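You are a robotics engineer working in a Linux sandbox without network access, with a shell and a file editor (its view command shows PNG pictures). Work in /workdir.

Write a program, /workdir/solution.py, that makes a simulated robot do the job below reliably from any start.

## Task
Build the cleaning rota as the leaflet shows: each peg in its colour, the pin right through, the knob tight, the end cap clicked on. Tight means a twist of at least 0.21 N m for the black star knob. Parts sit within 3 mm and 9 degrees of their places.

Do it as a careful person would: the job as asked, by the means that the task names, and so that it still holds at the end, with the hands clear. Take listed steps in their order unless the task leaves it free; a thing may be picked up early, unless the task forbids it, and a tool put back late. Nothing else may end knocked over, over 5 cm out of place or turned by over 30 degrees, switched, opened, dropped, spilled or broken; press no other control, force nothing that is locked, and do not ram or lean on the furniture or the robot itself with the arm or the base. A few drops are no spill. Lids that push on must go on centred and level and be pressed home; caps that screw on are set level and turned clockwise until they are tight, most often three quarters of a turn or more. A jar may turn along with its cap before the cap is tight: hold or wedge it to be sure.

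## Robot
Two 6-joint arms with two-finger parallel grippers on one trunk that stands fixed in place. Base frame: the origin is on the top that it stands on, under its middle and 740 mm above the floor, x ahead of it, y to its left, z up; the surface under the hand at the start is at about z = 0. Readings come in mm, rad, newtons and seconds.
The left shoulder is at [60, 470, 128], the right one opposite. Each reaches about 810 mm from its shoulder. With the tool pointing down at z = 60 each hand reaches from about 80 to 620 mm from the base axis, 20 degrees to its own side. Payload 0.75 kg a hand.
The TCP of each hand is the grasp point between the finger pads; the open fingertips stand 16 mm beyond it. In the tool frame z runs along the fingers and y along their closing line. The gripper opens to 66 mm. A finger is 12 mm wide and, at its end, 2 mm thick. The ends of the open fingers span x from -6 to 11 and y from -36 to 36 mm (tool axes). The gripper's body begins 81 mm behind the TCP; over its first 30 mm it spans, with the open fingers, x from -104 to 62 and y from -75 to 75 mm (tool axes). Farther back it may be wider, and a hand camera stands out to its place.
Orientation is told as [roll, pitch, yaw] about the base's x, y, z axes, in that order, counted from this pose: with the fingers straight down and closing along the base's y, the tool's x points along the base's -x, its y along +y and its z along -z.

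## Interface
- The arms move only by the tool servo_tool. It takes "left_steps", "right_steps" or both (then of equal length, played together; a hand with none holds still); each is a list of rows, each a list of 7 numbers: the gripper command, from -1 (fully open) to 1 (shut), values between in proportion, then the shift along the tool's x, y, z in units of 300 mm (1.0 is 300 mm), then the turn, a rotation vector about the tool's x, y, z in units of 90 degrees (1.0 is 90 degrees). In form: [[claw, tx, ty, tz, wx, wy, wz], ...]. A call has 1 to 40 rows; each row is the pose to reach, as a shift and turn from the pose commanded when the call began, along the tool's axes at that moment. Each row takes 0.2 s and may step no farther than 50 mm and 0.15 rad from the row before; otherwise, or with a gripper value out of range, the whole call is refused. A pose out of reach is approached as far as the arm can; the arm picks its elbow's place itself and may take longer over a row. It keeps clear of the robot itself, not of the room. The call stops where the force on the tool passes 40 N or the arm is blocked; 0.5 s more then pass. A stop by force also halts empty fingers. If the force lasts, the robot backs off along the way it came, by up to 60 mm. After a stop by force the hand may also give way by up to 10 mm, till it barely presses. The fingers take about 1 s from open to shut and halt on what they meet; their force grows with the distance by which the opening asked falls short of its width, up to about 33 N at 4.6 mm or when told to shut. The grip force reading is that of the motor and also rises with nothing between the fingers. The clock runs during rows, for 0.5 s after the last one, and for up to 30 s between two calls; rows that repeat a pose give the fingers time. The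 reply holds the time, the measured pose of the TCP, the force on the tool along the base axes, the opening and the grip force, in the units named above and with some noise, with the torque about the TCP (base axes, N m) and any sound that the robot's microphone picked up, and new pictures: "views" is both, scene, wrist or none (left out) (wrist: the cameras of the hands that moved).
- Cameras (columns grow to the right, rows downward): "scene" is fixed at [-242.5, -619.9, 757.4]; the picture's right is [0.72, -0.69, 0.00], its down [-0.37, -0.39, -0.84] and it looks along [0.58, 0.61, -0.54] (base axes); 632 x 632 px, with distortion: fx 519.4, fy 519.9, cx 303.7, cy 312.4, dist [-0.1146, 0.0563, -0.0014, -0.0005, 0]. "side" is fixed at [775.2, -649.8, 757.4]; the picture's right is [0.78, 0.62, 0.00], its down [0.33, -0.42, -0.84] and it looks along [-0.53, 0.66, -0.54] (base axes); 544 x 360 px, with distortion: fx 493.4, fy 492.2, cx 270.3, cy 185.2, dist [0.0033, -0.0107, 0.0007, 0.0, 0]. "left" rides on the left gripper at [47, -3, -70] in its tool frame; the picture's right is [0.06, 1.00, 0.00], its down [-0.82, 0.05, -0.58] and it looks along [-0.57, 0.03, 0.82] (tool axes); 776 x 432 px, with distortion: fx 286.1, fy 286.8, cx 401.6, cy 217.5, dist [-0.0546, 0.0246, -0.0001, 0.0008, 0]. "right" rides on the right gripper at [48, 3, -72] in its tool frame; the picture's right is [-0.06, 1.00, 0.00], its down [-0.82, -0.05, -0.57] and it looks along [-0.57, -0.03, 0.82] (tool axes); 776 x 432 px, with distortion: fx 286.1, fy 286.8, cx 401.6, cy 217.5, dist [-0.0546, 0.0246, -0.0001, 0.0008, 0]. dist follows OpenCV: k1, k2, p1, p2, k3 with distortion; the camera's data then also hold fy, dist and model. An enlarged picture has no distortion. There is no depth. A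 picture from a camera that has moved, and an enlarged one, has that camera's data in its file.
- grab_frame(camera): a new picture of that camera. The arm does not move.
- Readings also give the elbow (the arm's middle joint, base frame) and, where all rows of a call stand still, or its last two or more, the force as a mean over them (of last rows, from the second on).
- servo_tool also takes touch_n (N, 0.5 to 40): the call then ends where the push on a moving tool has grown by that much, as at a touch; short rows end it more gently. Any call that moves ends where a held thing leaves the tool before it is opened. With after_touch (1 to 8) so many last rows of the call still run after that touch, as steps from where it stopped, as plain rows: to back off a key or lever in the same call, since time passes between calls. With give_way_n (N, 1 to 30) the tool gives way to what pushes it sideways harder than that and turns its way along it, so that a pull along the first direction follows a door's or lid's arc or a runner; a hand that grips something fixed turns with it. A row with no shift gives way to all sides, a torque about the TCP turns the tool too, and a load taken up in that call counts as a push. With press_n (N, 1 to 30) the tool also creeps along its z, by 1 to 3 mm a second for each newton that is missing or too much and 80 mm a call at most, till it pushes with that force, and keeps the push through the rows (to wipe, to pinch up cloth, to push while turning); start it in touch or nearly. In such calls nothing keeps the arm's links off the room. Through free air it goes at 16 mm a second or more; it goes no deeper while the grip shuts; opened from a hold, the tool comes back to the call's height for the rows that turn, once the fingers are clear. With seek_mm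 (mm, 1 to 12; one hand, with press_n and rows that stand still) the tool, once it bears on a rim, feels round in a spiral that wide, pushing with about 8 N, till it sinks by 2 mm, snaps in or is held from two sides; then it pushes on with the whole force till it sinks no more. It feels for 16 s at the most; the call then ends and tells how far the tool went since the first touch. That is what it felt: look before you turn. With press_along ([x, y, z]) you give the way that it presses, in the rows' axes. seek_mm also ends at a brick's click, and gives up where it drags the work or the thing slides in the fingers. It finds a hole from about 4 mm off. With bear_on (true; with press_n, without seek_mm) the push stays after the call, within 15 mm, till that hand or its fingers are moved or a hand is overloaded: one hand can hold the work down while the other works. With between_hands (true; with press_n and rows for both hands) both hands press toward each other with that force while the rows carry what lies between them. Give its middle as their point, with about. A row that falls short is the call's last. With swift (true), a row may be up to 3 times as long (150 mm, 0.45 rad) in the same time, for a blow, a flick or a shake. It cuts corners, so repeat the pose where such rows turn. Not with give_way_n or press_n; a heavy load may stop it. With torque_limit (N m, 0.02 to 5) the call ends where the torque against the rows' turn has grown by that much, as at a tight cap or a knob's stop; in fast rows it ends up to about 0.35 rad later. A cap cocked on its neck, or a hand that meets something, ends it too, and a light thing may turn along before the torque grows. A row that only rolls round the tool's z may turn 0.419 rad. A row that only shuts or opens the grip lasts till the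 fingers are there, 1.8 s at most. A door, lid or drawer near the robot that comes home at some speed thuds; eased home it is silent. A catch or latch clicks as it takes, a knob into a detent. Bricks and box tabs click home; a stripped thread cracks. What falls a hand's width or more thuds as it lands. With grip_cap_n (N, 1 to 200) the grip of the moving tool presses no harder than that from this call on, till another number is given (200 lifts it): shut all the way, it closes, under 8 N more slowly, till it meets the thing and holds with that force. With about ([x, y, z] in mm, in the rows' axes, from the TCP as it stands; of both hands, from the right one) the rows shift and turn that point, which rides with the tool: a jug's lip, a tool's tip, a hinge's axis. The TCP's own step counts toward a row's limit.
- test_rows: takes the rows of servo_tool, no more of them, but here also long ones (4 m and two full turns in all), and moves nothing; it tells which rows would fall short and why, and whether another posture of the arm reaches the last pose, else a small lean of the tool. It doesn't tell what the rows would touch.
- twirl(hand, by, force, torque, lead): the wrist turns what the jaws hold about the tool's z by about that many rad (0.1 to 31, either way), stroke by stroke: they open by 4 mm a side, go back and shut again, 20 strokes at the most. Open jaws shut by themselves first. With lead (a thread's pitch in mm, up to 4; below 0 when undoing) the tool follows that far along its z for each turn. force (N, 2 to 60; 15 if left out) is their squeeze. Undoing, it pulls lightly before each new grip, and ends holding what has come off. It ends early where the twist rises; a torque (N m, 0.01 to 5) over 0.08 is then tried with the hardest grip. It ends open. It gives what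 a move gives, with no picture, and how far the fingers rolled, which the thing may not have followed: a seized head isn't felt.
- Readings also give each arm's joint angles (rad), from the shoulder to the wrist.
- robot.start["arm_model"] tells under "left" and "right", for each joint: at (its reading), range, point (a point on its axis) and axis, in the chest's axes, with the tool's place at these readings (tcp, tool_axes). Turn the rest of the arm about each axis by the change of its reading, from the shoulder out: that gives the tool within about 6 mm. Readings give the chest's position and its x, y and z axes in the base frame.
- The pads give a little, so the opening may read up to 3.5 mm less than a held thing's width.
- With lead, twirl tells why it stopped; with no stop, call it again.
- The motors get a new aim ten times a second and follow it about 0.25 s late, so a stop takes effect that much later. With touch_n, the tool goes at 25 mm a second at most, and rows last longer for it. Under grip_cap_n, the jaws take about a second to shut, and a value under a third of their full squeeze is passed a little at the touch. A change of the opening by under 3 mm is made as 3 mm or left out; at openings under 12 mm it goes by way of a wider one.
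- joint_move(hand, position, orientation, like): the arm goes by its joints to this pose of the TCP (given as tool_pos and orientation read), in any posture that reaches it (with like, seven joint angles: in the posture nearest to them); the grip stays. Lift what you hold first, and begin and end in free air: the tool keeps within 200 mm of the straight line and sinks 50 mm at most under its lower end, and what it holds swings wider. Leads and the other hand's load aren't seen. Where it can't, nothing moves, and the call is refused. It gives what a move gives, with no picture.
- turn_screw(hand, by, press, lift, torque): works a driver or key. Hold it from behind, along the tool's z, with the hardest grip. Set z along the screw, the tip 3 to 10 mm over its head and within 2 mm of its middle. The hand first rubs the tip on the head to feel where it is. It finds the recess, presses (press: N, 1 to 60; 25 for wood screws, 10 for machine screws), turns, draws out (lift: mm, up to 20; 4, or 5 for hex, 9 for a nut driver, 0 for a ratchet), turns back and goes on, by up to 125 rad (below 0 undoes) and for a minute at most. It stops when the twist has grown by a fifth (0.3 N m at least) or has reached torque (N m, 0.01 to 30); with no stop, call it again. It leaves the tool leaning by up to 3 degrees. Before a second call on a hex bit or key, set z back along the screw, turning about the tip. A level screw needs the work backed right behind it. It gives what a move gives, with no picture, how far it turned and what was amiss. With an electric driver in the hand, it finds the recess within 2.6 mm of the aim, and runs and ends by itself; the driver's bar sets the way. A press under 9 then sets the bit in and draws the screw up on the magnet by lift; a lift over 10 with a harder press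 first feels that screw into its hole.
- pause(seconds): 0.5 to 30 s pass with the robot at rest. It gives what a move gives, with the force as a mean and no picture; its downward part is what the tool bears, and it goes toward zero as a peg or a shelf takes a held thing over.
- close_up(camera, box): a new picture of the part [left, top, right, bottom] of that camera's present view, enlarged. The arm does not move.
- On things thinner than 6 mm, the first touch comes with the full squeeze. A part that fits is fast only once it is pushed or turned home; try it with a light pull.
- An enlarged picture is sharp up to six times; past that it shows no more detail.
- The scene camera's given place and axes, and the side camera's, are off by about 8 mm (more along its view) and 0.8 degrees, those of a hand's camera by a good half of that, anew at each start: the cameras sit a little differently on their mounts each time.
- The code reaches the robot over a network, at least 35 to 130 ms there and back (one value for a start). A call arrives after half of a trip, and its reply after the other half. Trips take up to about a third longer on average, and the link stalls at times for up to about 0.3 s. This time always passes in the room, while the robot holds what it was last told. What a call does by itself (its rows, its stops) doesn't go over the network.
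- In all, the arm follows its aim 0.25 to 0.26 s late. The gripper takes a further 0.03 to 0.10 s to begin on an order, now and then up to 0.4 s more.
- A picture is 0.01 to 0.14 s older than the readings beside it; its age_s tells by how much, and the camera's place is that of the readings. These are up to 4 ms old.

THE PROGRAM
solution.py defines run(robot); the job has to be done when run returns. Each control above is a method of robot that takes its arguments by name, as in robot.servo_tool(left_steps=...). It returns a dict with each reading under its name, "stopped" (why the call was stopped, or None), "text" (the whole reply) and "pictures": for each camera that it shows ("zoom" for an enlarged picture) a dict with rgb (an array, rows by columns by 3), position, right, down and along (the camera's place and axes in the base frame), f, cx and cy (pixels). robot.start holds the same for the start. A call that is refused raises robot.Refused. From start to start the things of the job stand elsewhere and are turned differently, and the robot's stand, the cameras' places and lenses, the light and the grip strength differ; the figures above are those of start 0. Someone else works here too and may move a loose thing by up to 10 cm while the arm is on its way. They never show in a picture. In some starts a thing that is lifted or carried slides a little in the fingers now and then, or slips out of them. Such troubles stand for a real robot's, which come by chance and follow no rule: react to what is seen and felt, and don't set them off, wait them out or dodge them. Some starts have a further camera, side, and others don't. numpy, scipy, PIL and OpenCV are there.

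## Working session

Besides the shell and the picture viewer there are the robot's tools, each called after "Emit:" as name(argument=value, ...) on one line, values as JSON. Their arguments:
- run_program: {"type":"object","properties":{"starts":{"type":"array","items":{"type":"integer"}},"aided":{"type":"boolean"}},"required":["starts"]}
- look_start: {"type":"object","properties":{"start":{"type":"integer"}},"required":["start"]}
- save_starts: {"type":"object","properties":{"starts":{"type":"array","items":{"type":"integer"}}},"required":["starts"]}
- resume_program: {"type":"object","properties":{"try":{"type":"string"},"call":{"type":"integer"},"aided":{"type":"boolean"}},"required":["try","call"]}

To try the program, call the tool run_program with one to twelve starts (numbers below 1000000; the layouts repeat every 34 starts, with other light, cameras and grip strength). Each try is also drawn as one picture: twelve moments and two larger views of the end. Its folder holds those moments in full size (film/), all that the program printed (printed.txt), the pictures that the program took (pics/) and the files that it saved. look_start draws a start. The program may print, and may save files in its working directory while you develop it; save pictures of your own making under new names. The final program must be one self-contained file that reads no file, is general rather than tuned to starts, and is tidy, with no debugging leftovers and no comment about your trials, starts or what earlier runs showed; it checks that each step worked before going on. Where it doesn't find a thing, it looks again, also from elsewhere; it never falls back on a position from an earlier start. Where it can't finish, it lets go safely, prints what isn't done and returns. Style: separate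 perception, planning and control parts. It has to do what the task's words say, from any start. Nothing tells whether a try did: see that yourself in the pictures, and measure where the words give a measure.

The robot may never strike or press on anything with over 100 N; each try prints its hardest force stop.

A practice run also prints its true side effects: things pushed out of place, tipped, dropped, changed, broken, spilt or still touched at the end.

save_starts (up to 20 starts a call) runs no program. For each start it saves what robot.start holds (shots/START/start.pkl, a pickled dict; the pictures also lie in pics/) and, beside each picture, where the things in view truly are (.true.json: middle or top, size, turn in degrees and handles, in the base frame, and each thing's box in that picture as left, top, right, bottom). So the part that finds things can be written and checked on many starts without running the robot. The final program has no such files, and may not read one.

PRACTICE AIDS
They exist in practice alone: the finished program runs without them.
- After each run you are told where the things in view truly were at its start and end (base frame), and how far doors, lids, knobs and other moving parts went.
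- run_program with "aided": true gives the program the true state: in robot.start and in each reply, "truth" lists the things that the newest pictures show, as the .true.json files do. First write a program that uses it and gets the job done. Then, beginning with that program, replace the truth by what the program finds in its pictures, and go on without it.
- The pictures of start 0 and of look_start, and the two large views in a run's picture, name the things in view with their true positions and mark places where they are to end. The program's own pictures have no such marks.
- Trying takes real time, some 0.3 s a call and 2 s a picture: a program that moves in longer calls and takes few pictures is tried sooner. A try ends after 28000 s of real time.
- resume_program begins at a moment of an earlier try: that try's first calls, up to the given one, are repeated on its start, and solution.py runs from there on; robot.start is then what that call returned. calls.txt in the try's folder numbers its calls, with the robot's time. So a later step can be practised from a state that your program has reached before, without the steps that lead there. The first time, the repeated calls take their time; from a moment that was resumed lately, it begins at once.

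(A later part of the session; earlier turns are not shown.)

```bash
cd /workdir && wc -l src/*.py && cat src/00_head.py src/10_geometry.py src/70_arm.py
```

```text
   19 src/00_head.py
  156 src/10_geometry.py
  171 src/20_parts.py
   71 src/25_kit.py
  176 src/30_views.py
   59 src/35_colour.py
  112 src/40_fit.py
   84 src/45_votes.py
  234 src/50_scene.py
  229 src/60_plan.py
  164 src/70_arm.py
  367 src/80_build.py
 1842 total
"""Builds the cleaning rota as its leaflet shows."""

import contextlib
import copy  # DEV
import dataclasses
import functools
import itertools

import cv2
import numpy as np
from scipy import ndimage
from scipy.spatial import ConvexHull, cKDTree
from scipy.spatial.transform import Rotation


class Setback(Exception):
    """A step did not go as it should."""


# ======================================================================================
# Geometry and kinematics (lengths in mm, angles in rad, poses as 4 x 4 matrices)
# ======================================================================================

UP = np.array([0.0, 0.0, 1.0])
TOOL_DOWN = np.diag([-1.0, 1.0, -1.0])


def unit(v):
    v = np.asarray(v, float)
    return v / np.maximum(length(v)[..., None], 1e-12)


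def length(v):
    return np.sqrt(np.einsum("...i,...i", v, v))


def wrap(angle):
    return (angle + np.pi) % (2 * np.pi) - np.pi


def heading(v):
    return np.arctan2(v[..., 1], v[..., 0])


def rot(axis, angle):
    """Rotation matrices about a coordinate axis (0, 1 or 2)."""
    angle = np.asarray(angle, float)
    i, j = (axis + 1) % 3, (axis + 2) % 3
    m = np.zeros(angle.shape + (3, 3))
    m[..., axis, axis] = 1
    m[..., i, i] = m[..., j, j] = np.cos(angle)
    m[..., j, i] = np.sin(angle)
    m[..., i, j] = -m[..., j, i]
    return m


def rot_of(vector):
    return cv2.Rodrigues(np.asarray(vector, float))[0]


def vector_of(rotation):
    return Rotation.from_matrix(rotation).as_rotvec()


def angle_of(cosine):
    return np.arccos(np.clip(cosine, -1, 1))


def pose(position=(0, 0, 0), rotation=np.eye(3)):
    position, rotation = np.asarray(position, float), np.asarray(rotation, float)
    m = np.zeros(np.broadcast_shapes(position.shape[:-1], rotation.shape[:-2]) + (4, 4))
    m[..., :3, :3], m[..., :3, 3], m[..., 3, 3] = rotation, position, 1
    return m


def inverse(p):
    back = np.swapaxes(p[..., :3, :3], -1, -2)
    return pose(-(back @ p[..., :3, 3:])[..., 0], back)


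def trued(p):
    """The pose without the rounding errors that pile up in products."""
    return pose(p[:3, 3], rot_of(vector_of(p[:3, :3])))


def apply(p, points):
    return np.asarray(points, float) @ p[:3, :3].T + p[:3, 3]


def shifted(p, shift):
    return pose(p[..., :3, 3] + shift, p[..., :3, :3])


def turned(p, rotation, about):
    """Pose p after a rotation about a point, both given in p's parent frame."""
    return pose(about - rotation @ about, rotation) @ p


class Chain:
    """Closed-form kinematics of one arm: waist, shoulder, elbow and a spherical wrist."""

    JOINTS = [0, 1, 3, 4, 5, 6]

    def __init__(self, model, chest):
        at, limits, point, axis = (np.array(model[key])[self.JOINTS]
                                   for key in ("at", "range", "point", "axis"))
        upper, fore, hand = point[2] - point[1], point[4] - point[2], model["tcp"] - point[4]
        self.sign = np.sign([axis[0, 2], 1, 1, axis[3] @ fore, 1, axis[5] @ hand])
        self.low, self.high = np.sort(limits * self.sign[:, None]).T
        self.shoulder = point[1] + np.round(chest)
        self.upper, self.fore, self.hand = length(upper), length(fore), length(hand)
        self.bend = np.arctan2(upper @ np.cross(axis[1], UP), upper[2]) - at[1]

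    def skeleton(self, q):
        """Elbow, wrist, the six joint axes and the tool's pose."""
        q = np.moveaxis(np.asarray(q, float), -1, 0)
        waist = rot(2, q[0])
        elbow = self.shoulder + self.upper * (waist @ rot(1, q[1] + self.bend))[..., 2]
        fore = waist @ rot(1, q[1] + q[2] - np.pi / 2) @ rot(0, q[3])
        wrist = elbow + self.fore * fore[..., 0]
        tool = fore @ rot(1, q[4] + np.pi / 2) @ rot(2, q[5])
        axes = np.stack([waist[..., 2], waist[..., 1], waist[..., 1],
                         fore[..., 0], fore[..., 1], tool[..., 2]], -2)
        return elbow, wrist, axes, pose(wrist + self.hand * tool[..., 2], tool)

    def forward(self, q):
        return self.skeleton(q)[3]

    def stretch(self, q):
        """The distance from shoulder to wrist, as a share of the greatest."""
        return abs(self.upper + self.fore * np.exp(1j * (q[..., 2] - self.bend))) / (self.upper + self.fore)

    def jacobian(self, q, point=(0, 0, 0)):
        """Shift of a point of the tool (rows 0-2) and turn of the tool (rows 3-5) per joint."""
        elbow, wrist, axes, tool = self.skeleton(q)
        pivots = np.array([self.shoulder, self.shoulder, elbow, wrist, wrist, wrist])
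        return np.vstack([np.cross(axes, apply(tool, point) - pivots).T, axes.T])

    def load(self, q):
        """Rough torque of the arm's own weight about each joint, in N m."""
        elbow, wrist, axes, tool = self.skeleton(q)
        hand = wrist + 100 * tool[..., :3, 2] - 15 * tool[..., :3, 0]
        at_wrist = 0.96 * (hand - wrist)
        at_elbow = at_wrist + 1.42 * (wrist - elbow)
        at_shoulder = at_elbow + 2.25 * (elbow - self.shoulder)
        moments = np.stack([at_shoulder] * 2 + [at_elbow] + [at_wrist] * 3, -2)
        return 9.81e-3 * (np.cross(moments, -UP) * axes).sum(-1)

    def solve(self, tool):
        """Joint angles with the elbow up and the wrist bent forward; NaN where out of reach."""
        reach = tool[..., :3, 3] - self.hand * tool[..., :3, 2] - self.shoulder
        far = length(reach)
        with np.errstate(invalid="ignore"):
            lift = np.arccos((self.upper ** 2 + far ** 2 - self.fore ** 2) / (2 * self.upper * far))
            drop = np.arccos((self.fore ** 2 + far ** 2 - self.upper ** 2) / (2 * self.fore * far))
        waist, slope = heading(reach), np.arccos(reach[..., 2] / far)
        fore = rot(2, waist) @ rot(1, slope + drop - np.pi / 2)
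        m = np.swapaxes(fore, -1, -2) @ tool[..., :3, :3]
        shoulder = slope - lift - self.bend
        return np.stack([waist, shoulder, slope + drop - shoulder,
                         np.arctan2(m[..., 1, 2], -m[..., 2, 2]),
                         angle_of(m[..., 0, 2]),
                         np.arctan2(m[..., 0, 1], -m[..., 0, 0])], -1)

    def read(self, angles, position, orientation):
        """Joint angles, sharpened with the tool's pose, which is reported more finely."""
        q = np.array(angles)[self.JOINTS] * self.sign
        tool = self.forward(q)
        rotation = Rotation.from_euler("xyz", orientation).as_matrix() @ TOOL_DOWN
        miss = np.r_[position - tool[:3, 3], vector_of(rotation @ tool[:3, :3].T), np.zeros(6)]
        noise = np.repeat([0.12, 7e-4, 6e-4, 6e-4], 3)
        rows = np.vstack([self.jacobian(q), np.eye(6)]) / noise[:, None]
        return q + np.linalg.lstsq(rows, miss / noise, rcond=None)[0]




# ======================================================================================
# Control: one arm
# ======================================================================================

def reachable(angles):
    if not np.isfinite(angles).all():
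        raise Setback("the pose is out of reach")
    return np.asarray(angles)


class Arm:
    """Drives one arm. Each joint sags under its load and trails its aim by a band of friction; the arm
    keeps track of where in that band each joint stands (slack) and aims past the goal accordingly."""

    WIDE = 66.0

    def __init__(self, robot, side):
        self.robot, self.side, self.sounds = robot, side, ""
        self.chain = Chain(robot.start["arm_model"][side], robot.start["chest position"])
        self.note(robot.start)
        picture = robot.start["pictures"][side]
        axes = Rotation.from_matrix(np.c_[picture["right"], picture["down"], picture["along"]])
        camera = pose(picture["position"], axes.as_matrix())
        self.hand = HandModel(self.chain, inverse(self.chain.forward(self.angles)) @ camera)
        self.aim, self.slack, self.asked_opening = self.aim_for(self.angles), np.zeros(6), self.WIDE
        self.lack, self.glides = np.zeros(6), 0

    def note(self, reply):
        self.reply = reply  # DEV
        self.opening, self.push = reply[self.side + "_width"], reply[self.side + "_ft_force"][2]
        self.sounds += str(reply.get("heard") or "")
        self.angles = self.chain.read(*(reply[f"{self.side}_{key}"]
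                                        for key in ("joint angles", "tool_pos", "orientation")))

    @property
    def tool(self):
        return self.hand.tool(self.angles)

    def band(self, angles):
        by_load = np.array([0, 1.4, 1.3, 0, 1.15, 0]) * abs(self.chain.load(angles))
        return 1e-3 * (np.array([2.2, 2, 1.85, 2.5, 2.9, 2.3]) + by_load)

    def aim_for(self, angles, slack=0.0):
        """What to aim at so that the joints come to rest at these angles."""
        return angles - 1e-3 * np.array([0, 2.4, 1.8, 3, 6, 0]) * self.chain.load(angles) + slack * self.band(angles)

    def rows(self, aims):
        steps = inverse(self.chain.forward(self.aim)) @ self.chain.forward(np.array(aims))
        claw = np.full(len(aims), 1 - 2 * min(self.asked_opening / self.WIDE, 1))
        return np.c_[claw, steps[:, :3, 3] / 300, vector_of(steps[:, :3, :3]) / (np.pi / 2)].round(7).tolist()

    def send(self, control, aims, **arguments):
        """Gives the robot an order that leads through these aims. Returns whether a torque limit ended it."""
        try:
            reply = control(**arguments)
        except self.robot.Refused as refusal:
            raise Setback(refusal) from refusal
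        self.note(reply)
        if stop := reply["stopped"]:
            TRACE("STOP", stop)  # DEV
            self.aim, self.slack = self.aim_for(self.angles), np.zeros(6)
            if "torque_limit" in arguments and "torque" in stop:
                return True
            raise Setback(stop)
        for aim in aims:
            self.aim, self.slack = aim, np.clip(self.slack + (aim - self.aim) / self.band(aim), -1, 1)
        return False

    def play(self, aims, **options):
        """Sends the arm through these joint aims, one to a row. Returns whether a torque limit ended it."""
        batches = np.split(reachable(aims), range(20, len(aims), 20))
        return any(self.send(self.robot.servo_tool, batch, **{self.side + "_steps": self.rows(batch)}, **options)
                   for batch in batches)

    def glide(self, tool):
        """A short move by the joints, which ends more exactly than a row. From one
        such move to the next, the arm learns what its aims lack."""
        goal, like = reachable(self.hand.solve(tool)), np.zeros(7)
        slack = np.clip((goal - self.angles) / 1.2e-3, -1, 1)
        aim = self.aim_for(goal, slack) + self.lack
        order, like[Chain.JOINTS] = self.chain.forward(aim), aim * self.chain.sign
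        self.send(self.robot.joint_move, [aim], hand=self.side, position=order[:3, 3].tolist(), like=like.tolist(),
                  orientation=Rotation.from_matrix(order[:3, :3] @ TOOL_DOWN).as_euler("xyz").tolist())
        self.lack += (goal - self.angles) * max(0.25, 0.7 ** self.glides)
        self.slack, self.glides = slack, self.glides + 1

    def look(self):
        reply = self.robot.servo_tool(**{self.side + "_steps": self.rows([self.aim])}, views="wrist")
        self.note(reply)
        return View(reply["pictures"][self.side], self.hand, self.angles, self.opening)

    def close_up(self, view, point):
        """An enlarged view of what the latest view shows round a point."""
        half = view.size // 6
        middle = view.project(point).clip(half, view.size - half).astype(int)
        left, top, right, bottom = box = np.r_[middle - half, middle + half].tolist()
        picture = self.robot.close_up(camera=self.side, box=box)["pictures"]["zoom"]
        enlarged = View(picture, self.hand, self.angles, self.opening)
        enlarged.exposure = enlarged.rgb.mean() / view.rgb[top:bottom, left:right].mean()
        return enlarged

    def set_fingers(self, opening):
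        self.asked_opening = opening
        self.play([self.aim] * 2)

    def ease(self):
        """Stops pressing on whatever the hand touches."""
        self.play([self.aim_for(self.angles)] * 2)
        self.slack = np.zeros(6)

    def roll(self, angle, sink=0.0, **options):
        """Turns the last joint, while the tool sinks by so much."""
        change = np.linalg.solve(self.chain.jacobian(self.angles), [0, 0, -sink, 0, 0, 0]) + [0, 0, 0, 0, 0, angle]
        return self.play(self.aim + np.outer(np.linspace(0.05, 1, 20), change), **options)

    def travel(self, route):
        """Follows straight lines between joint waypoints through free air, easing in and out."""
        path = [self.angles]
        for goal in reachable(route):
            tools = self.chain.forward(np.linspace(path[-1], goal, 11))
            steps = inverse(tools[:-1]) @ tools[1:]
            count = 10 * max(length(steps[:, :3, 3]).max() / 34, length(vector_of(steps[:, :3, :3])).max() / 0.105)
            path += list(np.linspace(path[-1], goal, int(count) + 2)[1:])
        path = [(2 * path[0] + path[1]) / 3, *path[1:-1], (path[-2] + 3 * path[-1]) / 4, path[-1], path[-1]]
        last, way, slack, aims = self.angles, np.zeros(6), self.slack, []
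        for angles in path:
            moves = abs(angles - last) > 1e-3
            way, last = np.where(moves, np.sign(angles - last), way), np.where(moves, angles, last)
            slack = np.clip(slack + way, -1, 1)
            aims.append(self.aim_for(last, slack))
        self.play(aims)
        self.aim, self.lack, self.glides = self.aim_for(self.angles, self.slack), np.zeros(6), 0

    def straight(self, shift, point, count):
        """Poses to aim at, none of them turned, that move a point of the tool in equal steps."""
        angles, slack, goals = self.angles, self.slack, [self.chain.forward(self.aim)]
        for _ in range(count):
            band, jacobian = self.band(angles), self.chain.jacobian(angles, point)
            per_mm, order = np.linalg.inv(jacobian)[:, :3], np.zeros(3)
            for _ in range(40):
                pull = slack * band + per_mm @ order
                moved = pull - np.clip(pull, -band, band)
                order += 0.7 * (self.hand.as_read(shift) / count - jacobian[:3] @ moved)
            angles, slack = angles + moved, (pull - moved) / band
            goals.append(shifted(goals[-1], order))
        return goals

    def slide(self, shift, point=PAD, step=12.0):
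        """Moves a point of the tool along a straight line."""
        start, *goals = self.straight(shift, point, int(length(shift) / step) + 1)
        # The motors ignore a row of about a millimetre, so a small one goes by a detour.
        order = (goals[-1] - start)[:3, 3]
        detour = [shifted(start, -1.4 * unit(order))] if length(order) < 1.4 else []
        self.play(self.chain.solve(np.array(detour + goals + goals[-1:])))

    def approach(self, point, target):
        """Slides a point of the tool slowly to a target. A sideways miss as small as the arm's own
        scatter is corrected only in part. Returns what is left to go."""
        miss = target - apply(self.tool, point)
        share = 1 - 0.2 / (0.2 + length(miss[:2]) ** 2)
        self.slide(miss * [share, share, 1], point, 4)
        return target - apply(self.tool, point)
```

```bash
cd /workdir; cat dev/build.sh; cat dev/ed.py; cat dev/trace.py; wc -l dev/xlib.py
```

```text
#!/bin/bash
# usage: build.sh [extra files...]  (no extra: final)
cd /workdir; cat src/*.py "$@" > solution.py; python3 -m py_compile solution.py && wc -l solution.py
def sub(p,a,b):
    p='/workdir/src/'+p;s=open(p).read();assert s.count(a)==1,(p,a,s.count(a));open(p,'w').write(s.replace(a,b))
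def cut(p,a,z,b):
    p='/workdir/src/'+p;s=open(p).read();assert s.count(a)==1,(p,a);i=s.index(a);j=s.index(z,i) if z else len(s);open(p,'w').write(s[:i]+b+s[j:])

import pickle as _pk, time as _tm, traceback as _tb, os as _os, resource as _rs
from PIL import Image as _Im
TAG = ['']
_T = open('trace.txt', 'w'); _N = [0]; _ST = {}; _FITS = []
def _draw(fit, v, size=256):
    m = apply(fit.place, fit.shape.middle); c = v.project(m); r = min(330, max(20, 1.5*fit.shape.radius*v.focal[0]/max(v.depth(m), 30))); k = size/2/r
    c = np.clip(c, [r*.5, r*.5], v.size-r*.5)
    im = cv2.warpAffine(v.rgb, np.array([[k, 0, size/2-k*c[0]], [0, k, size/2-k*c[1]]]), (size, size), flags=cv2.INTER_CUBIC)
    for p in v.project(Outline(fit.shape, fit.place, v, fit.screens).points): cv2.circle(im, tuple(int(a) for a in np.rint((p-c)*k+size/2)), 0 if k < 1.5 else 1, (255, 0, 255), -1)
    return im
def _fmt(a):
    if isinstance(a, Fit):
        _N[0] += 1
        if a.views:
            im = _draw(a, a.views[-1]); cv2.putText(im, '%d %.2f' % (_N[0], a.score), (3, 14), 0, 0.5, (0, 255, 255)); _FITS.append((_N[0], cv2.imencode('.jpg', im)[1], a.guess, a.place, [getattr(v, 'call', 0) for v in a.views]))
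        return '#%d s%.2f v%.2f' % (_N[0], a.score, a.seen)
    if isinstance(a, (float, np.floating)): return '%.1f' % a
    if isinstance(a, np.ndarray): return '['+' '.join('%.1f' % x for x in a.ravel()).replace('-0.0', '0').replace(' 0.0', ' 0')+']'
    return str(a)
def TRACE(*a): _T.write('%d %s\n' % (len(LOG.log)-1, ' '.join(map(_fmt, a)))); _T.flush()
def _plain(th): return [s.corners for s in th.shape.solids], th.place
def STATE(b):
    sc = b.scene
    _ST[len(LOG.log)-1] = _pk.loads(_pk.dumps(dict(call=len(LOG.log)-1, arm=b.arms.index(b.arm),
        arms=[dict(aim=a.aim, slack=a.slack, asked_opening=a.asked_opening) for a in b.arms],
        load=b.load and (b.held.name, b.load.place), hands=[(h.errors, getattr(h, 'table', None)) for h in b.hands],
        parts={p.name: {k: v for k, v in vars(p).items() if k in ('place', 'score', 'built', 'done', 'handled', 'refuted', 'setbacks')} for p in sc.parts+sc.holders+[sc.board]},
        fixed=[_plain(t) for t in sc.fixed], clutter=[_plain(t) for t in sc.clutter])))
    _ST['maps'] = sc.bare, sc.tidy
    return 't%.0f cpu%.0f' % (b.arm.reply['t'], _tm.process_time())
def RESUME(b):
    if _RES is None: return False
    S, maps = _RES['state'], _RES['maps']; sc = b.scene
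    for a, d, (e, t) in zip(b.arms, S['arms'], S['hands']): a.note(LOG.now); vars(a).update(d); a.hand.adjust(e); a.hand.table = t
    b.arm = b.arms[S['arm']]
    for p in sc.parts+sc.holders+[sc.board]: vars(p).update(S['parts'][p.name])
    sc.fixed, sc.clutter = ([Thing(Shape([Solid(c) for c in cs]), pl) for cs, pl in S[k]] for k in ('fixed', 'clutter'))
    if S.get('load'): b.held = sc.named[S['load'][0]]; b.load = Thing(b.held.shape, S['load'][1])
    b.calibrated = True; b.surveys = 1
    if not _RES.get('survey'):
        def skip():
            del b.survey, b.free_hand
            if b.held: b.insert(b.held)
        b.survey = skip; b.free_hand = lambda: None
    sc.bare, sc.tidy = (m.astype(float) for m in maps)
    return True
_B = []; _bi = Builder.__init__
def _binit(s, *a): _bi(s, *a); _B.append(s)
Builder.__init__ = _binit
_vi = View.__init__
def _vinit(s, *a): _vi(s, *a); s.call = len(LOG.log)-1
View.__init__ = _vinit
class _Log:
    def __init__(s, robot):
        s._r = robot; s.now = s.start = robot.start; s.Refused = robot.Refused
        if _RES: s.start = _RES['start']
        s.log = [('start', {}, s._strip(s.start), '')]
    def _strip(s, r):
        d = {k: v for k, v in r.items() if k != 'pictures'}
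        d['pictures'] = {c: {k: v for k, v in p.items() if k != 'rgb'} for c, p in r.get('pictures', {}).items()}
        d['wall'] = _tm.time(); d['cpu'] = _tm.process_time()
        return d
    def __getattr__(s, name):
        f = getattr(s._r, name)
        def g(**kw):
            if _B: STATE(_B[0])
            r = f(**kw); s.log.append((name, kw, s._strip(r), TAG[0]))
            for k in r:
                if 'sound' in k or 'hear' in k: TRACE('SOUND', r[k])
            return r
        return g
_run = run
def run(robot):
    global LOG, _RES
    _RES = None
    if robot.start['t'] > 1:
        import base64, zlib
        _RES = _pk.loads(zlib.decompress(base64.b64decode(_RESUME[min(_RESUME, key=lambda k: length(np.subtract(k, [*robot.start["left_tool_pos"], *robot.start["right_tool_pos"], robot.start["t"]])))])))
    LOG = _Log(robot)
    try: _run(LOG)
    except Exception: print(_tb.format_exc()[-400:]); TRACE('CRASH', _tb.format_exc())
    finally:
        TRACE('END cpu %.0f mem %d' % (_tm.process_time(), _rs.getrusage(0).ru_maxrss/1024))
        _pk.dump(LOG.log, open('log.pkl', 'wb')); _ST['maps'] = [m.astype(np.float16) for m in _ST['maps']]; _pk.dump(_ST, open('state.pkl', 'wb')); _pk.dump(_FITS, open('fits.pkl', 'wb'))
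41 dev/xlib.py
```

```bash
cd /workdir && cat src/80_build.py
```

```text
# ======================================================================================
# Control: the job
# ======================================================================================

class Builder:
    """Works through the leaflet with one arm at a time."""

    def __init__(self, robot):
        self.arms = [Arm(robot, side) for side in STATIONS]
        self.hands = [arm.hand for arm in self.arms]
        self.scene = Scene(make_parts(), [arm.chain.shoulder for arm in self.arms])
        self.arm, self.held, self.load = self.arms[1], None, None
        self.surveys, self.calibrated = 0, False

    # ---- moving about

    def use(self, hand):
        if hand is not self.arm.hand:
            self.go(PARKED)
            self.arm = self.arms[self.hands.index(hand)]

    def go(self, goal):
        """Takes the arm round the obstacles to a posture, or to a pose of its tool."""
        arm = self.arm
        body = Body(arm.hand, max(arm.opening, arm.asked_opening), self.scene.obstacles(), self.load)
        route = body.route(arm.angles, goal if goal.ndim == 1 else arm.hand.solve(goal))
        if route is None:
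            raise Setback("there is no free way")
        arm.travel(route)

    def back_off(self):
        """Lifts the hand out of whatever it is at, and off the post if it is near."""
        arm, board = self.arm, self.scene.board.place
        tip = apply(arm.tool, PAD)
        by_post = board is not None and length((tip - board[:3, 3])[:2]) < 90
        rise = (POST_TOP + 35 if by_post else 55) - tip[2]
        if rise > 0:
            arm.slide(rise * UP)

    # ---- looking

    def tour(self, postures):
        """Views from those of the postures that the arm can get to."""
        views, self.arm.asked_opening = [], Arm.WIDE
        for posture in postures:
            with contextlib.suppress(Setback):
                self.go(posture)
                views.append(self.arm.look())
        return views

    def survey(self):
        """Looks over the table with both hands, each time from slightly different places."""
        views, swing = [], (0, 3, -3)[self.surveys % 3]
        self.surveys += 1
        for arm in self.arms[::-1]:
            self.use(arm.hand)
            views += self.tour(station(arm.chain, bearing + swing, *rest) for bearing, *rest in STATIONS[arm.side])
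            arm.hand.table = table_colour([view for view in views if view.hand is arm.hand])
        TRACE("SURVEY", len(views))  # DEV
        if not self.calibrated:
            calibrate(self.hands, views)
            self.scene.find_board(Votes(views))
            calibrate(self.hands, views, self.scene.board.place)
            self.calibrated = True
        votes = Votes(views)
        self.scene.find_board(votes)
        if any(part.built for part in self.scene.parts):
            self.inspect()
        self.scene.take_stock(votes)
        TRACE("found", *["%s %.2f" % (p.name[:3], p.score if p.place is not None else -1) for p in self.scene.parts if not p.built])  # DEV

    def over_post(self, height, roll):
        """Chooses the arm nearest to the post, and gives its posture that points down on it."""
        spot = apply(self.scene.board.place, height * UP)
        self.use(min(self.hands, key=lambda hand: length(hand.chain.shoulder - spot)))
        return above(self.arm.hand, spot, roll)

    def inspect(self):
        """Looks at the rota from three sides. Returns the parts that are no longer in their places."""
        views = self.tour([self.over_post(170, roll) for roll in (-2.0, 0, 2.0)])
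        if not views or not self.scene.track(self.scene.board, views):
            raise Setback("the board is not where it was")
        return self.scene.review(views)

    def sight(self, thing, view, close_up=None):
        """Makes sure of the place of the board or of a built part."""
        screens = [Thing(self.load.shape, view.tool @ self.load.place)] if self.load else []
        if not self.scene.track(thing, [view], screens=screens, close_up=close_up):
            raise Setback(f"the {thing.name} is not where it was")

    def check_load(self, view, close_up=None):
        """Measures how the load sits in the fingers. Returns False if it has slid."""
        if not self.grips(self.held):
            raise Setback("it has slipped in the fingers")
        return track_load(self.load, view, close_up)

    # ---- taking and putting down

    def grips(self, part):
        return -4 < self.arm.opening - part.width < 2

    def take(self, part, transfer):
        arm, grip = self.arm, transfer.grip
        arm.asked_opening = transfer.opening
        self.go(shifted(part.place @ grip, 45 * UP))
        least = (0.4 if part.shape is PIN else 0.33) * 0.75 ** part.doubts(part.middle)
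        if not self.scene.track(part, [arm.look()], least):
            part.refuted += (part.middle,)
            raise Setback("it is not where it was")
        tool = part.place @ grip
        arm.travel(arm.hand.solve(shifted(tool, np.outer([28, 20], UP))))
        for height in (12, 5, 0.3):
            miss = arm.approach(PAD, apply(tool, PAD) + height * UP)
        if miss[2] < -0.8:
            arm.approach(PAD, apply(tool, PAD))
        arm.set_fingers(0)
        held = inverse(arm.tool) @ part.place
        TRACE("  shut", arm.opening, apply(held, apply(grip, PAD)) - PAD, miss)  # DEV
        if not self.grips(part):
            arm.set_fingers(transfer.opening)
            raise Setback("the fingers missed it")
        held[1, 3] -= apply(held, apply(grip, PAD))[1]
        self.held, self.load, part.place, part.handled = part, Thing(part.shape, held), None, True
        arm.slide(35 * UP)
        self.check_load(arm.look())

    def carry(self, places, drop, rise):
        """Brings the load above the handiest of some places, and returns that place."""
        place = handiest(self.held, self.load.place, places, self.arm.hand, self.scene.obstacles(), drop, rise)
        if place is None:
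            raise Setback("it cannot be set down as it is held")
        self.go(shifted(place, rise * UP) @ inverse(self.load.place))
        return place

    def level(self, place, *heights):
        """Turns the load as it is to be at a place, and comes down through some heights above it."""
        self.arm.travel(self.arm.hand.solve(shifted(place, np.outer(heights, UP)) @ inverse(self.load.place)))

    def release(self, place, rise=45):
        self.arm.set_fingers(self.arm.opening + FINGER_ROOM + 1.5)
        self.held.place, self.held, self.load = place, None, None
        self.arm.slide(rise * UP, step=20)

    def put_down(self, places):
        part, place = self.held, self.carry(places, 0, 25)
        track_load(self.load, self.arm.look())
        self.level(place, 22, 16)
        for height in (9, 3, -0.3):
            if self.arm.approach(self.load.place[:3, 3], place[:3, 3] + height * UP)[2] < height - 13:
                self.scene.clutter.append(Thing(part.shape, place))
                raise Setback("something lies where it was to be put")
        self.release(place)
        if not self.scene.track(part, [self.arm.look()]):
            raise Setback("it did not stay where it was put")

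    def free_hand(self):
        """Gets the hand clear, and puts what it still holds on the table."""
        if not self.held and self.arm.asked_opening < self.arm.opening - 3:
            self.arm.set_fingers(self.arm.opening + FINGER_ROOM + 5)
        self.back_off()
        if self.held and self.arm.opening < 2:
            self.held = self.load = None
        if self.held:
            part, obstacles = self.held, self.scene.obstacles()
            places = rests(part, self.hands, obstacles)
            if handiest(part, self.load.place, places, self.arm.hand, obstacles, 0, 25) is None:
                places = rests_as_held(self.load, self.hands, obstacles)
            self.put_down(places)

    # ---- fitting

    def line_up(self, closely):
        """Measures the load and what it goes into, from the same view. Returns False if the load has slid."""
        part, view = self.held, self.arm.look()
        close_up = self.arm.close_up(view, apply(view.tool, self.load.middle)) if closely else None
        if not self.check_load(view, close_up):
            return False
        for name in dict.fromkeys(("board", *part.guides)):
            self.sight(self.scene.named[name], view, close_up if name == "disc" else None)
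        return True

    def steer(self, height, aside=0.0):
        """Brings the load's foot to its lane at some height. Returns what is left to go."""
        part, lane = self.held, shifted(self.scene.lane(self.held, height), aside)
        if part.is_peg or height > part.entry - 4:
            self.arm.glide(lane @ inverse(self.load.place))
        else:
            self.arm.approach(self.load.place[:3, 3], lane[:3, 3])
        miss = (lane - self.arm.tool @ self.load.place)[:3, 3]
        TRACE("  down", height, "%.2f %.2f %.2f" % tuple(miss), self.arm.push)  # DEV
        return miss

    def load_height(self):
        """How far the load is above its built place."""
        return (self.arm.tool @ self.load.place - self.scene.goal(self.held, self.held.host))[2, 3]

    def poise(self, part, aside):
        """Brings the load to just above where it begins to engage. Returns whether it is centred there."""
        if not self.line_up(closely=False):
            return False
        for height in (12, 9, 6):
            self.steer(part.entry + height)
        if not self.line_up(closely=part.shape is not DISC):
            return False
        misses = (length(self.steer(part.entry + height, aside)[:2]) for height in (3.5, 1.8, 0.9, 0.3))
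        return any(miss < 0.6 for miss in itertools.islice(misses, 1, None))

    def lower(self, part, aside):
        """Lowers the load along its lane. Returns False if it is held up. A peg goes in small
        steps, so as not to rub on its hole, since a jolt of the loose disc throws the others out."""
        def held_up():
            return self.load_height() > height + 2 or self.arm.push > free + 14

        free, step = self.arm.push, 2 if part.is_peg else 7
        heights = np.linspace(part.entry - 5.5, part.drop, int((part.entry - 5.5 - part.drop) / step) + 2)
        for height in (part.entry - 1, part.entry - 3, *heights):
            self.steer(height, aside)
            if held_up() and not part.is_peg:
                self.arm.slide(-3 * UP)
                TRACE("  more", self.load_height(), self.arm.push)  # DEV
            if held_up():
                return self.load_height() < part.drop + (9 if part.shape is PIN else 3)
        return True

    def insert(self, part):
        arm, scene = self.arm, self.scene
        spun = self.carry(scene.goal(part), part.drop, part.entry + 16)
        self.load.place = self.load.place @ inverse(spun) @ scene.goal(part)
        for attempt in range(8):
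            aside = rot(2, 2.4 * attempt)[0] * (attempt > 2)
            if self.poise(part, aside) and self.lower(part, aside):
                break
            arm.slide((part.entry + 18 - self.load_height()) * UP)
            self.level(scene.lane(part, part.entry), 24, 16)
        else:
            raise Setback("it does not go in")
        self.release(scene.goal(part, part.host), max(45, part.entry - part.drop + 15))
        part.built = True
        if not scene.confirm(part, [arm.look()]) and self.inspect():
            raise Setback("it is not in its place")

    def twist(self, angle, limit):
        """Takes a new grip on the knob and turns it clockwise. Returns whether the twist reached the limit."""
        arm, knob = self.arm, self.scene.named["knob"]
        if lobes := (arm.angles[5] + ROLL_REACH + 0.15) // LOBE:
            arm.roll(-lobes * LOBE)
        self.sight(self.scene.board, arm.look())
        for height in (7.5, 5.5, 3.5):
            target = apply(self.scene.goal(knob), height * UP)
            arm.approach(FINGER_END, target)
        arm.set_fingers(0)
        angle = min(angle, ROLL_REACH - arm.angles[5])
        stopped = arm.opening > 21 and arm.roll(angle, THREAD * angle, torque_limit=limit)
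        TRACE("  twist", angle, stopped, arm.angles[5] + ROLL_REACH, "%.2f" % arm.reply[arm.side + "_ft_torque"][2], arm.opening, target - apply(arm.tool, FINGER_END), np.array(arm.reply[arm.side + "_ft_force"]), truth("knob"), truth("board"))  # DEV
        arm.ease()
        arm.set_fingers(knob.width + 16)
        arm.slide(8 * UP, FINGER_END)
        return stopped

    def tighten(self, knob):
        """Runs the knob down its thread, pulls it up hard, and tests that it then bears more than the twist asked."""
        posture = self.over_post(POST_TOP + 35, -ROLL_REACH)
        self.arm.asked_opening = knob.width + 16
        self.go(posture)
        for _ in range(14):
            if self.twist(2 * ROLL_REACH, 0.12):
                self.twist(0.6, TIGHT + 0.11)
                if self.twist(0.5, TIGHT + 0.02):
                    break
        else:
            raise Setback("it does not get tight")
        self.arm.slide(40 * UP)
        knob.place = self.scene.goal(knob)
        if not self.scene.confirm(knob, [self.arm.look()]):
            TRACE("KNOB UNCONFIRMED")  # DEV

    def click(self, cap):
        """Presses the cap home with the shut fingertips."""
        posture = self.over_post(POST_TOP + 45, 0)
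        arm = self.arm
        arm.asked_opening = 0
        self.go(posture)
        self.sight(self.scene.board, arm.look())
        for height in (12, 6, 2):
            arm.approach(FINGER_TIP, apply(self.scene.goal(cap), (CAP.height + height) * UP))
        for _ in range(16):
            if "snap" in arm.sounds or arm.push > 33:
                break
            arm.slide(-1.5 * UP, FINGER_TIP)
            TRACE("  press", apply(arm.tool, FINGER_TIP) - apply(self.scene.goal(cap), CAP.height * UP), np.array(arm.reply[arm.side + "_ft_force"]))  # DEV
        clicked = "snap" in arm.sounds or arm.push > 33
        arm.ease()
        arm.slide(25 * UP)
        if not clicked:
            raise Setback("it did not click")

    # ---- the whole job

    def install(self, part):
        for _ in range(5):
            if part.built:
                break
            if part.place is None:
                raise Setback("it is not to be seen")
            transfer = plan_transfer(part, self.scene.goal(part), self.hands, self.scene.obstacles(part))
            if transfer is None:
                raise Setback("the fingers cannot get at it")
            self.use(transfer.hand)
            TRACE(part.name.upper(), self.arm.side, np.degrees(np.arctan2(transfer.grip[2, 0], -transfer.grip[2, 2])), transfer.cost, "relay" * (transfer.rest is not None), STATE(self))  # DEV
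            self.take(part, transfer)
            self.arm.sounds = ""
            if transfer.rest is None:
                self.insert(part)
            else:
                self.put_down(transfer.rest)
        else:
            raise Setback("no grip on it suits its place")
        if part.shape is KNOB:
            self.tighten(part)
        if part.shape is CAP:
            self.click(part)
        part.done = True

    def next_part(self):
        """The first part that is not done. The pegs go in so that the disc stays balanced; a troublesome one waits."""
        todo = [part for part in self.scene.parts if not part.done]
        if todo and todo[0].is_peg:
            weight = LOCK / 2 + sum(part.goal for part in self.scene.parts if part.is_peg and part.done)
            return min((part for part in todo if part.is_peg),
                       key=lambda part: (part.setbacks > 1, length((weight + part.goal)[:2])))
        return todo[0] if todo else None

    def build(self):
        """After every setback, frees the hand and takes stock of the table anew."""
        for _ in range(ROUNDS):
            part = self.scene.board
            try:
                self.free_hand()
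                self.survey()
                while part := self.next_part():
                    self.install(part)
                    upcoming = self.next_part()
                    if (upcoming is None or part.is_peg and not upcoming.is_peg) and self.inspect():
                        raise Setback("not everything has stayed in its place")
                return
            except Setback as setback:
                print(f"{part.name}: {setback}")
                TRACE("SETBACK", part.name, setback)  # DEV
                part.setbacks += 1
                if part.setbacks > GIVE_UP:
                    return

    def finish(self):
        for step in (self.free_hand, lambda: self.go(PARKED)):
            with contextlib.suppress(Setback):
                step()
        undone = [part.name for part in self.scene.parts if not part.done]
        print("Not done: " + ", ".join(undone) if undone else "The rota is built.")


def run(robot):
    builder = Builder(robot)
    RESUME(builder)  # DEV
    builder.build()
    builder.finish()
```

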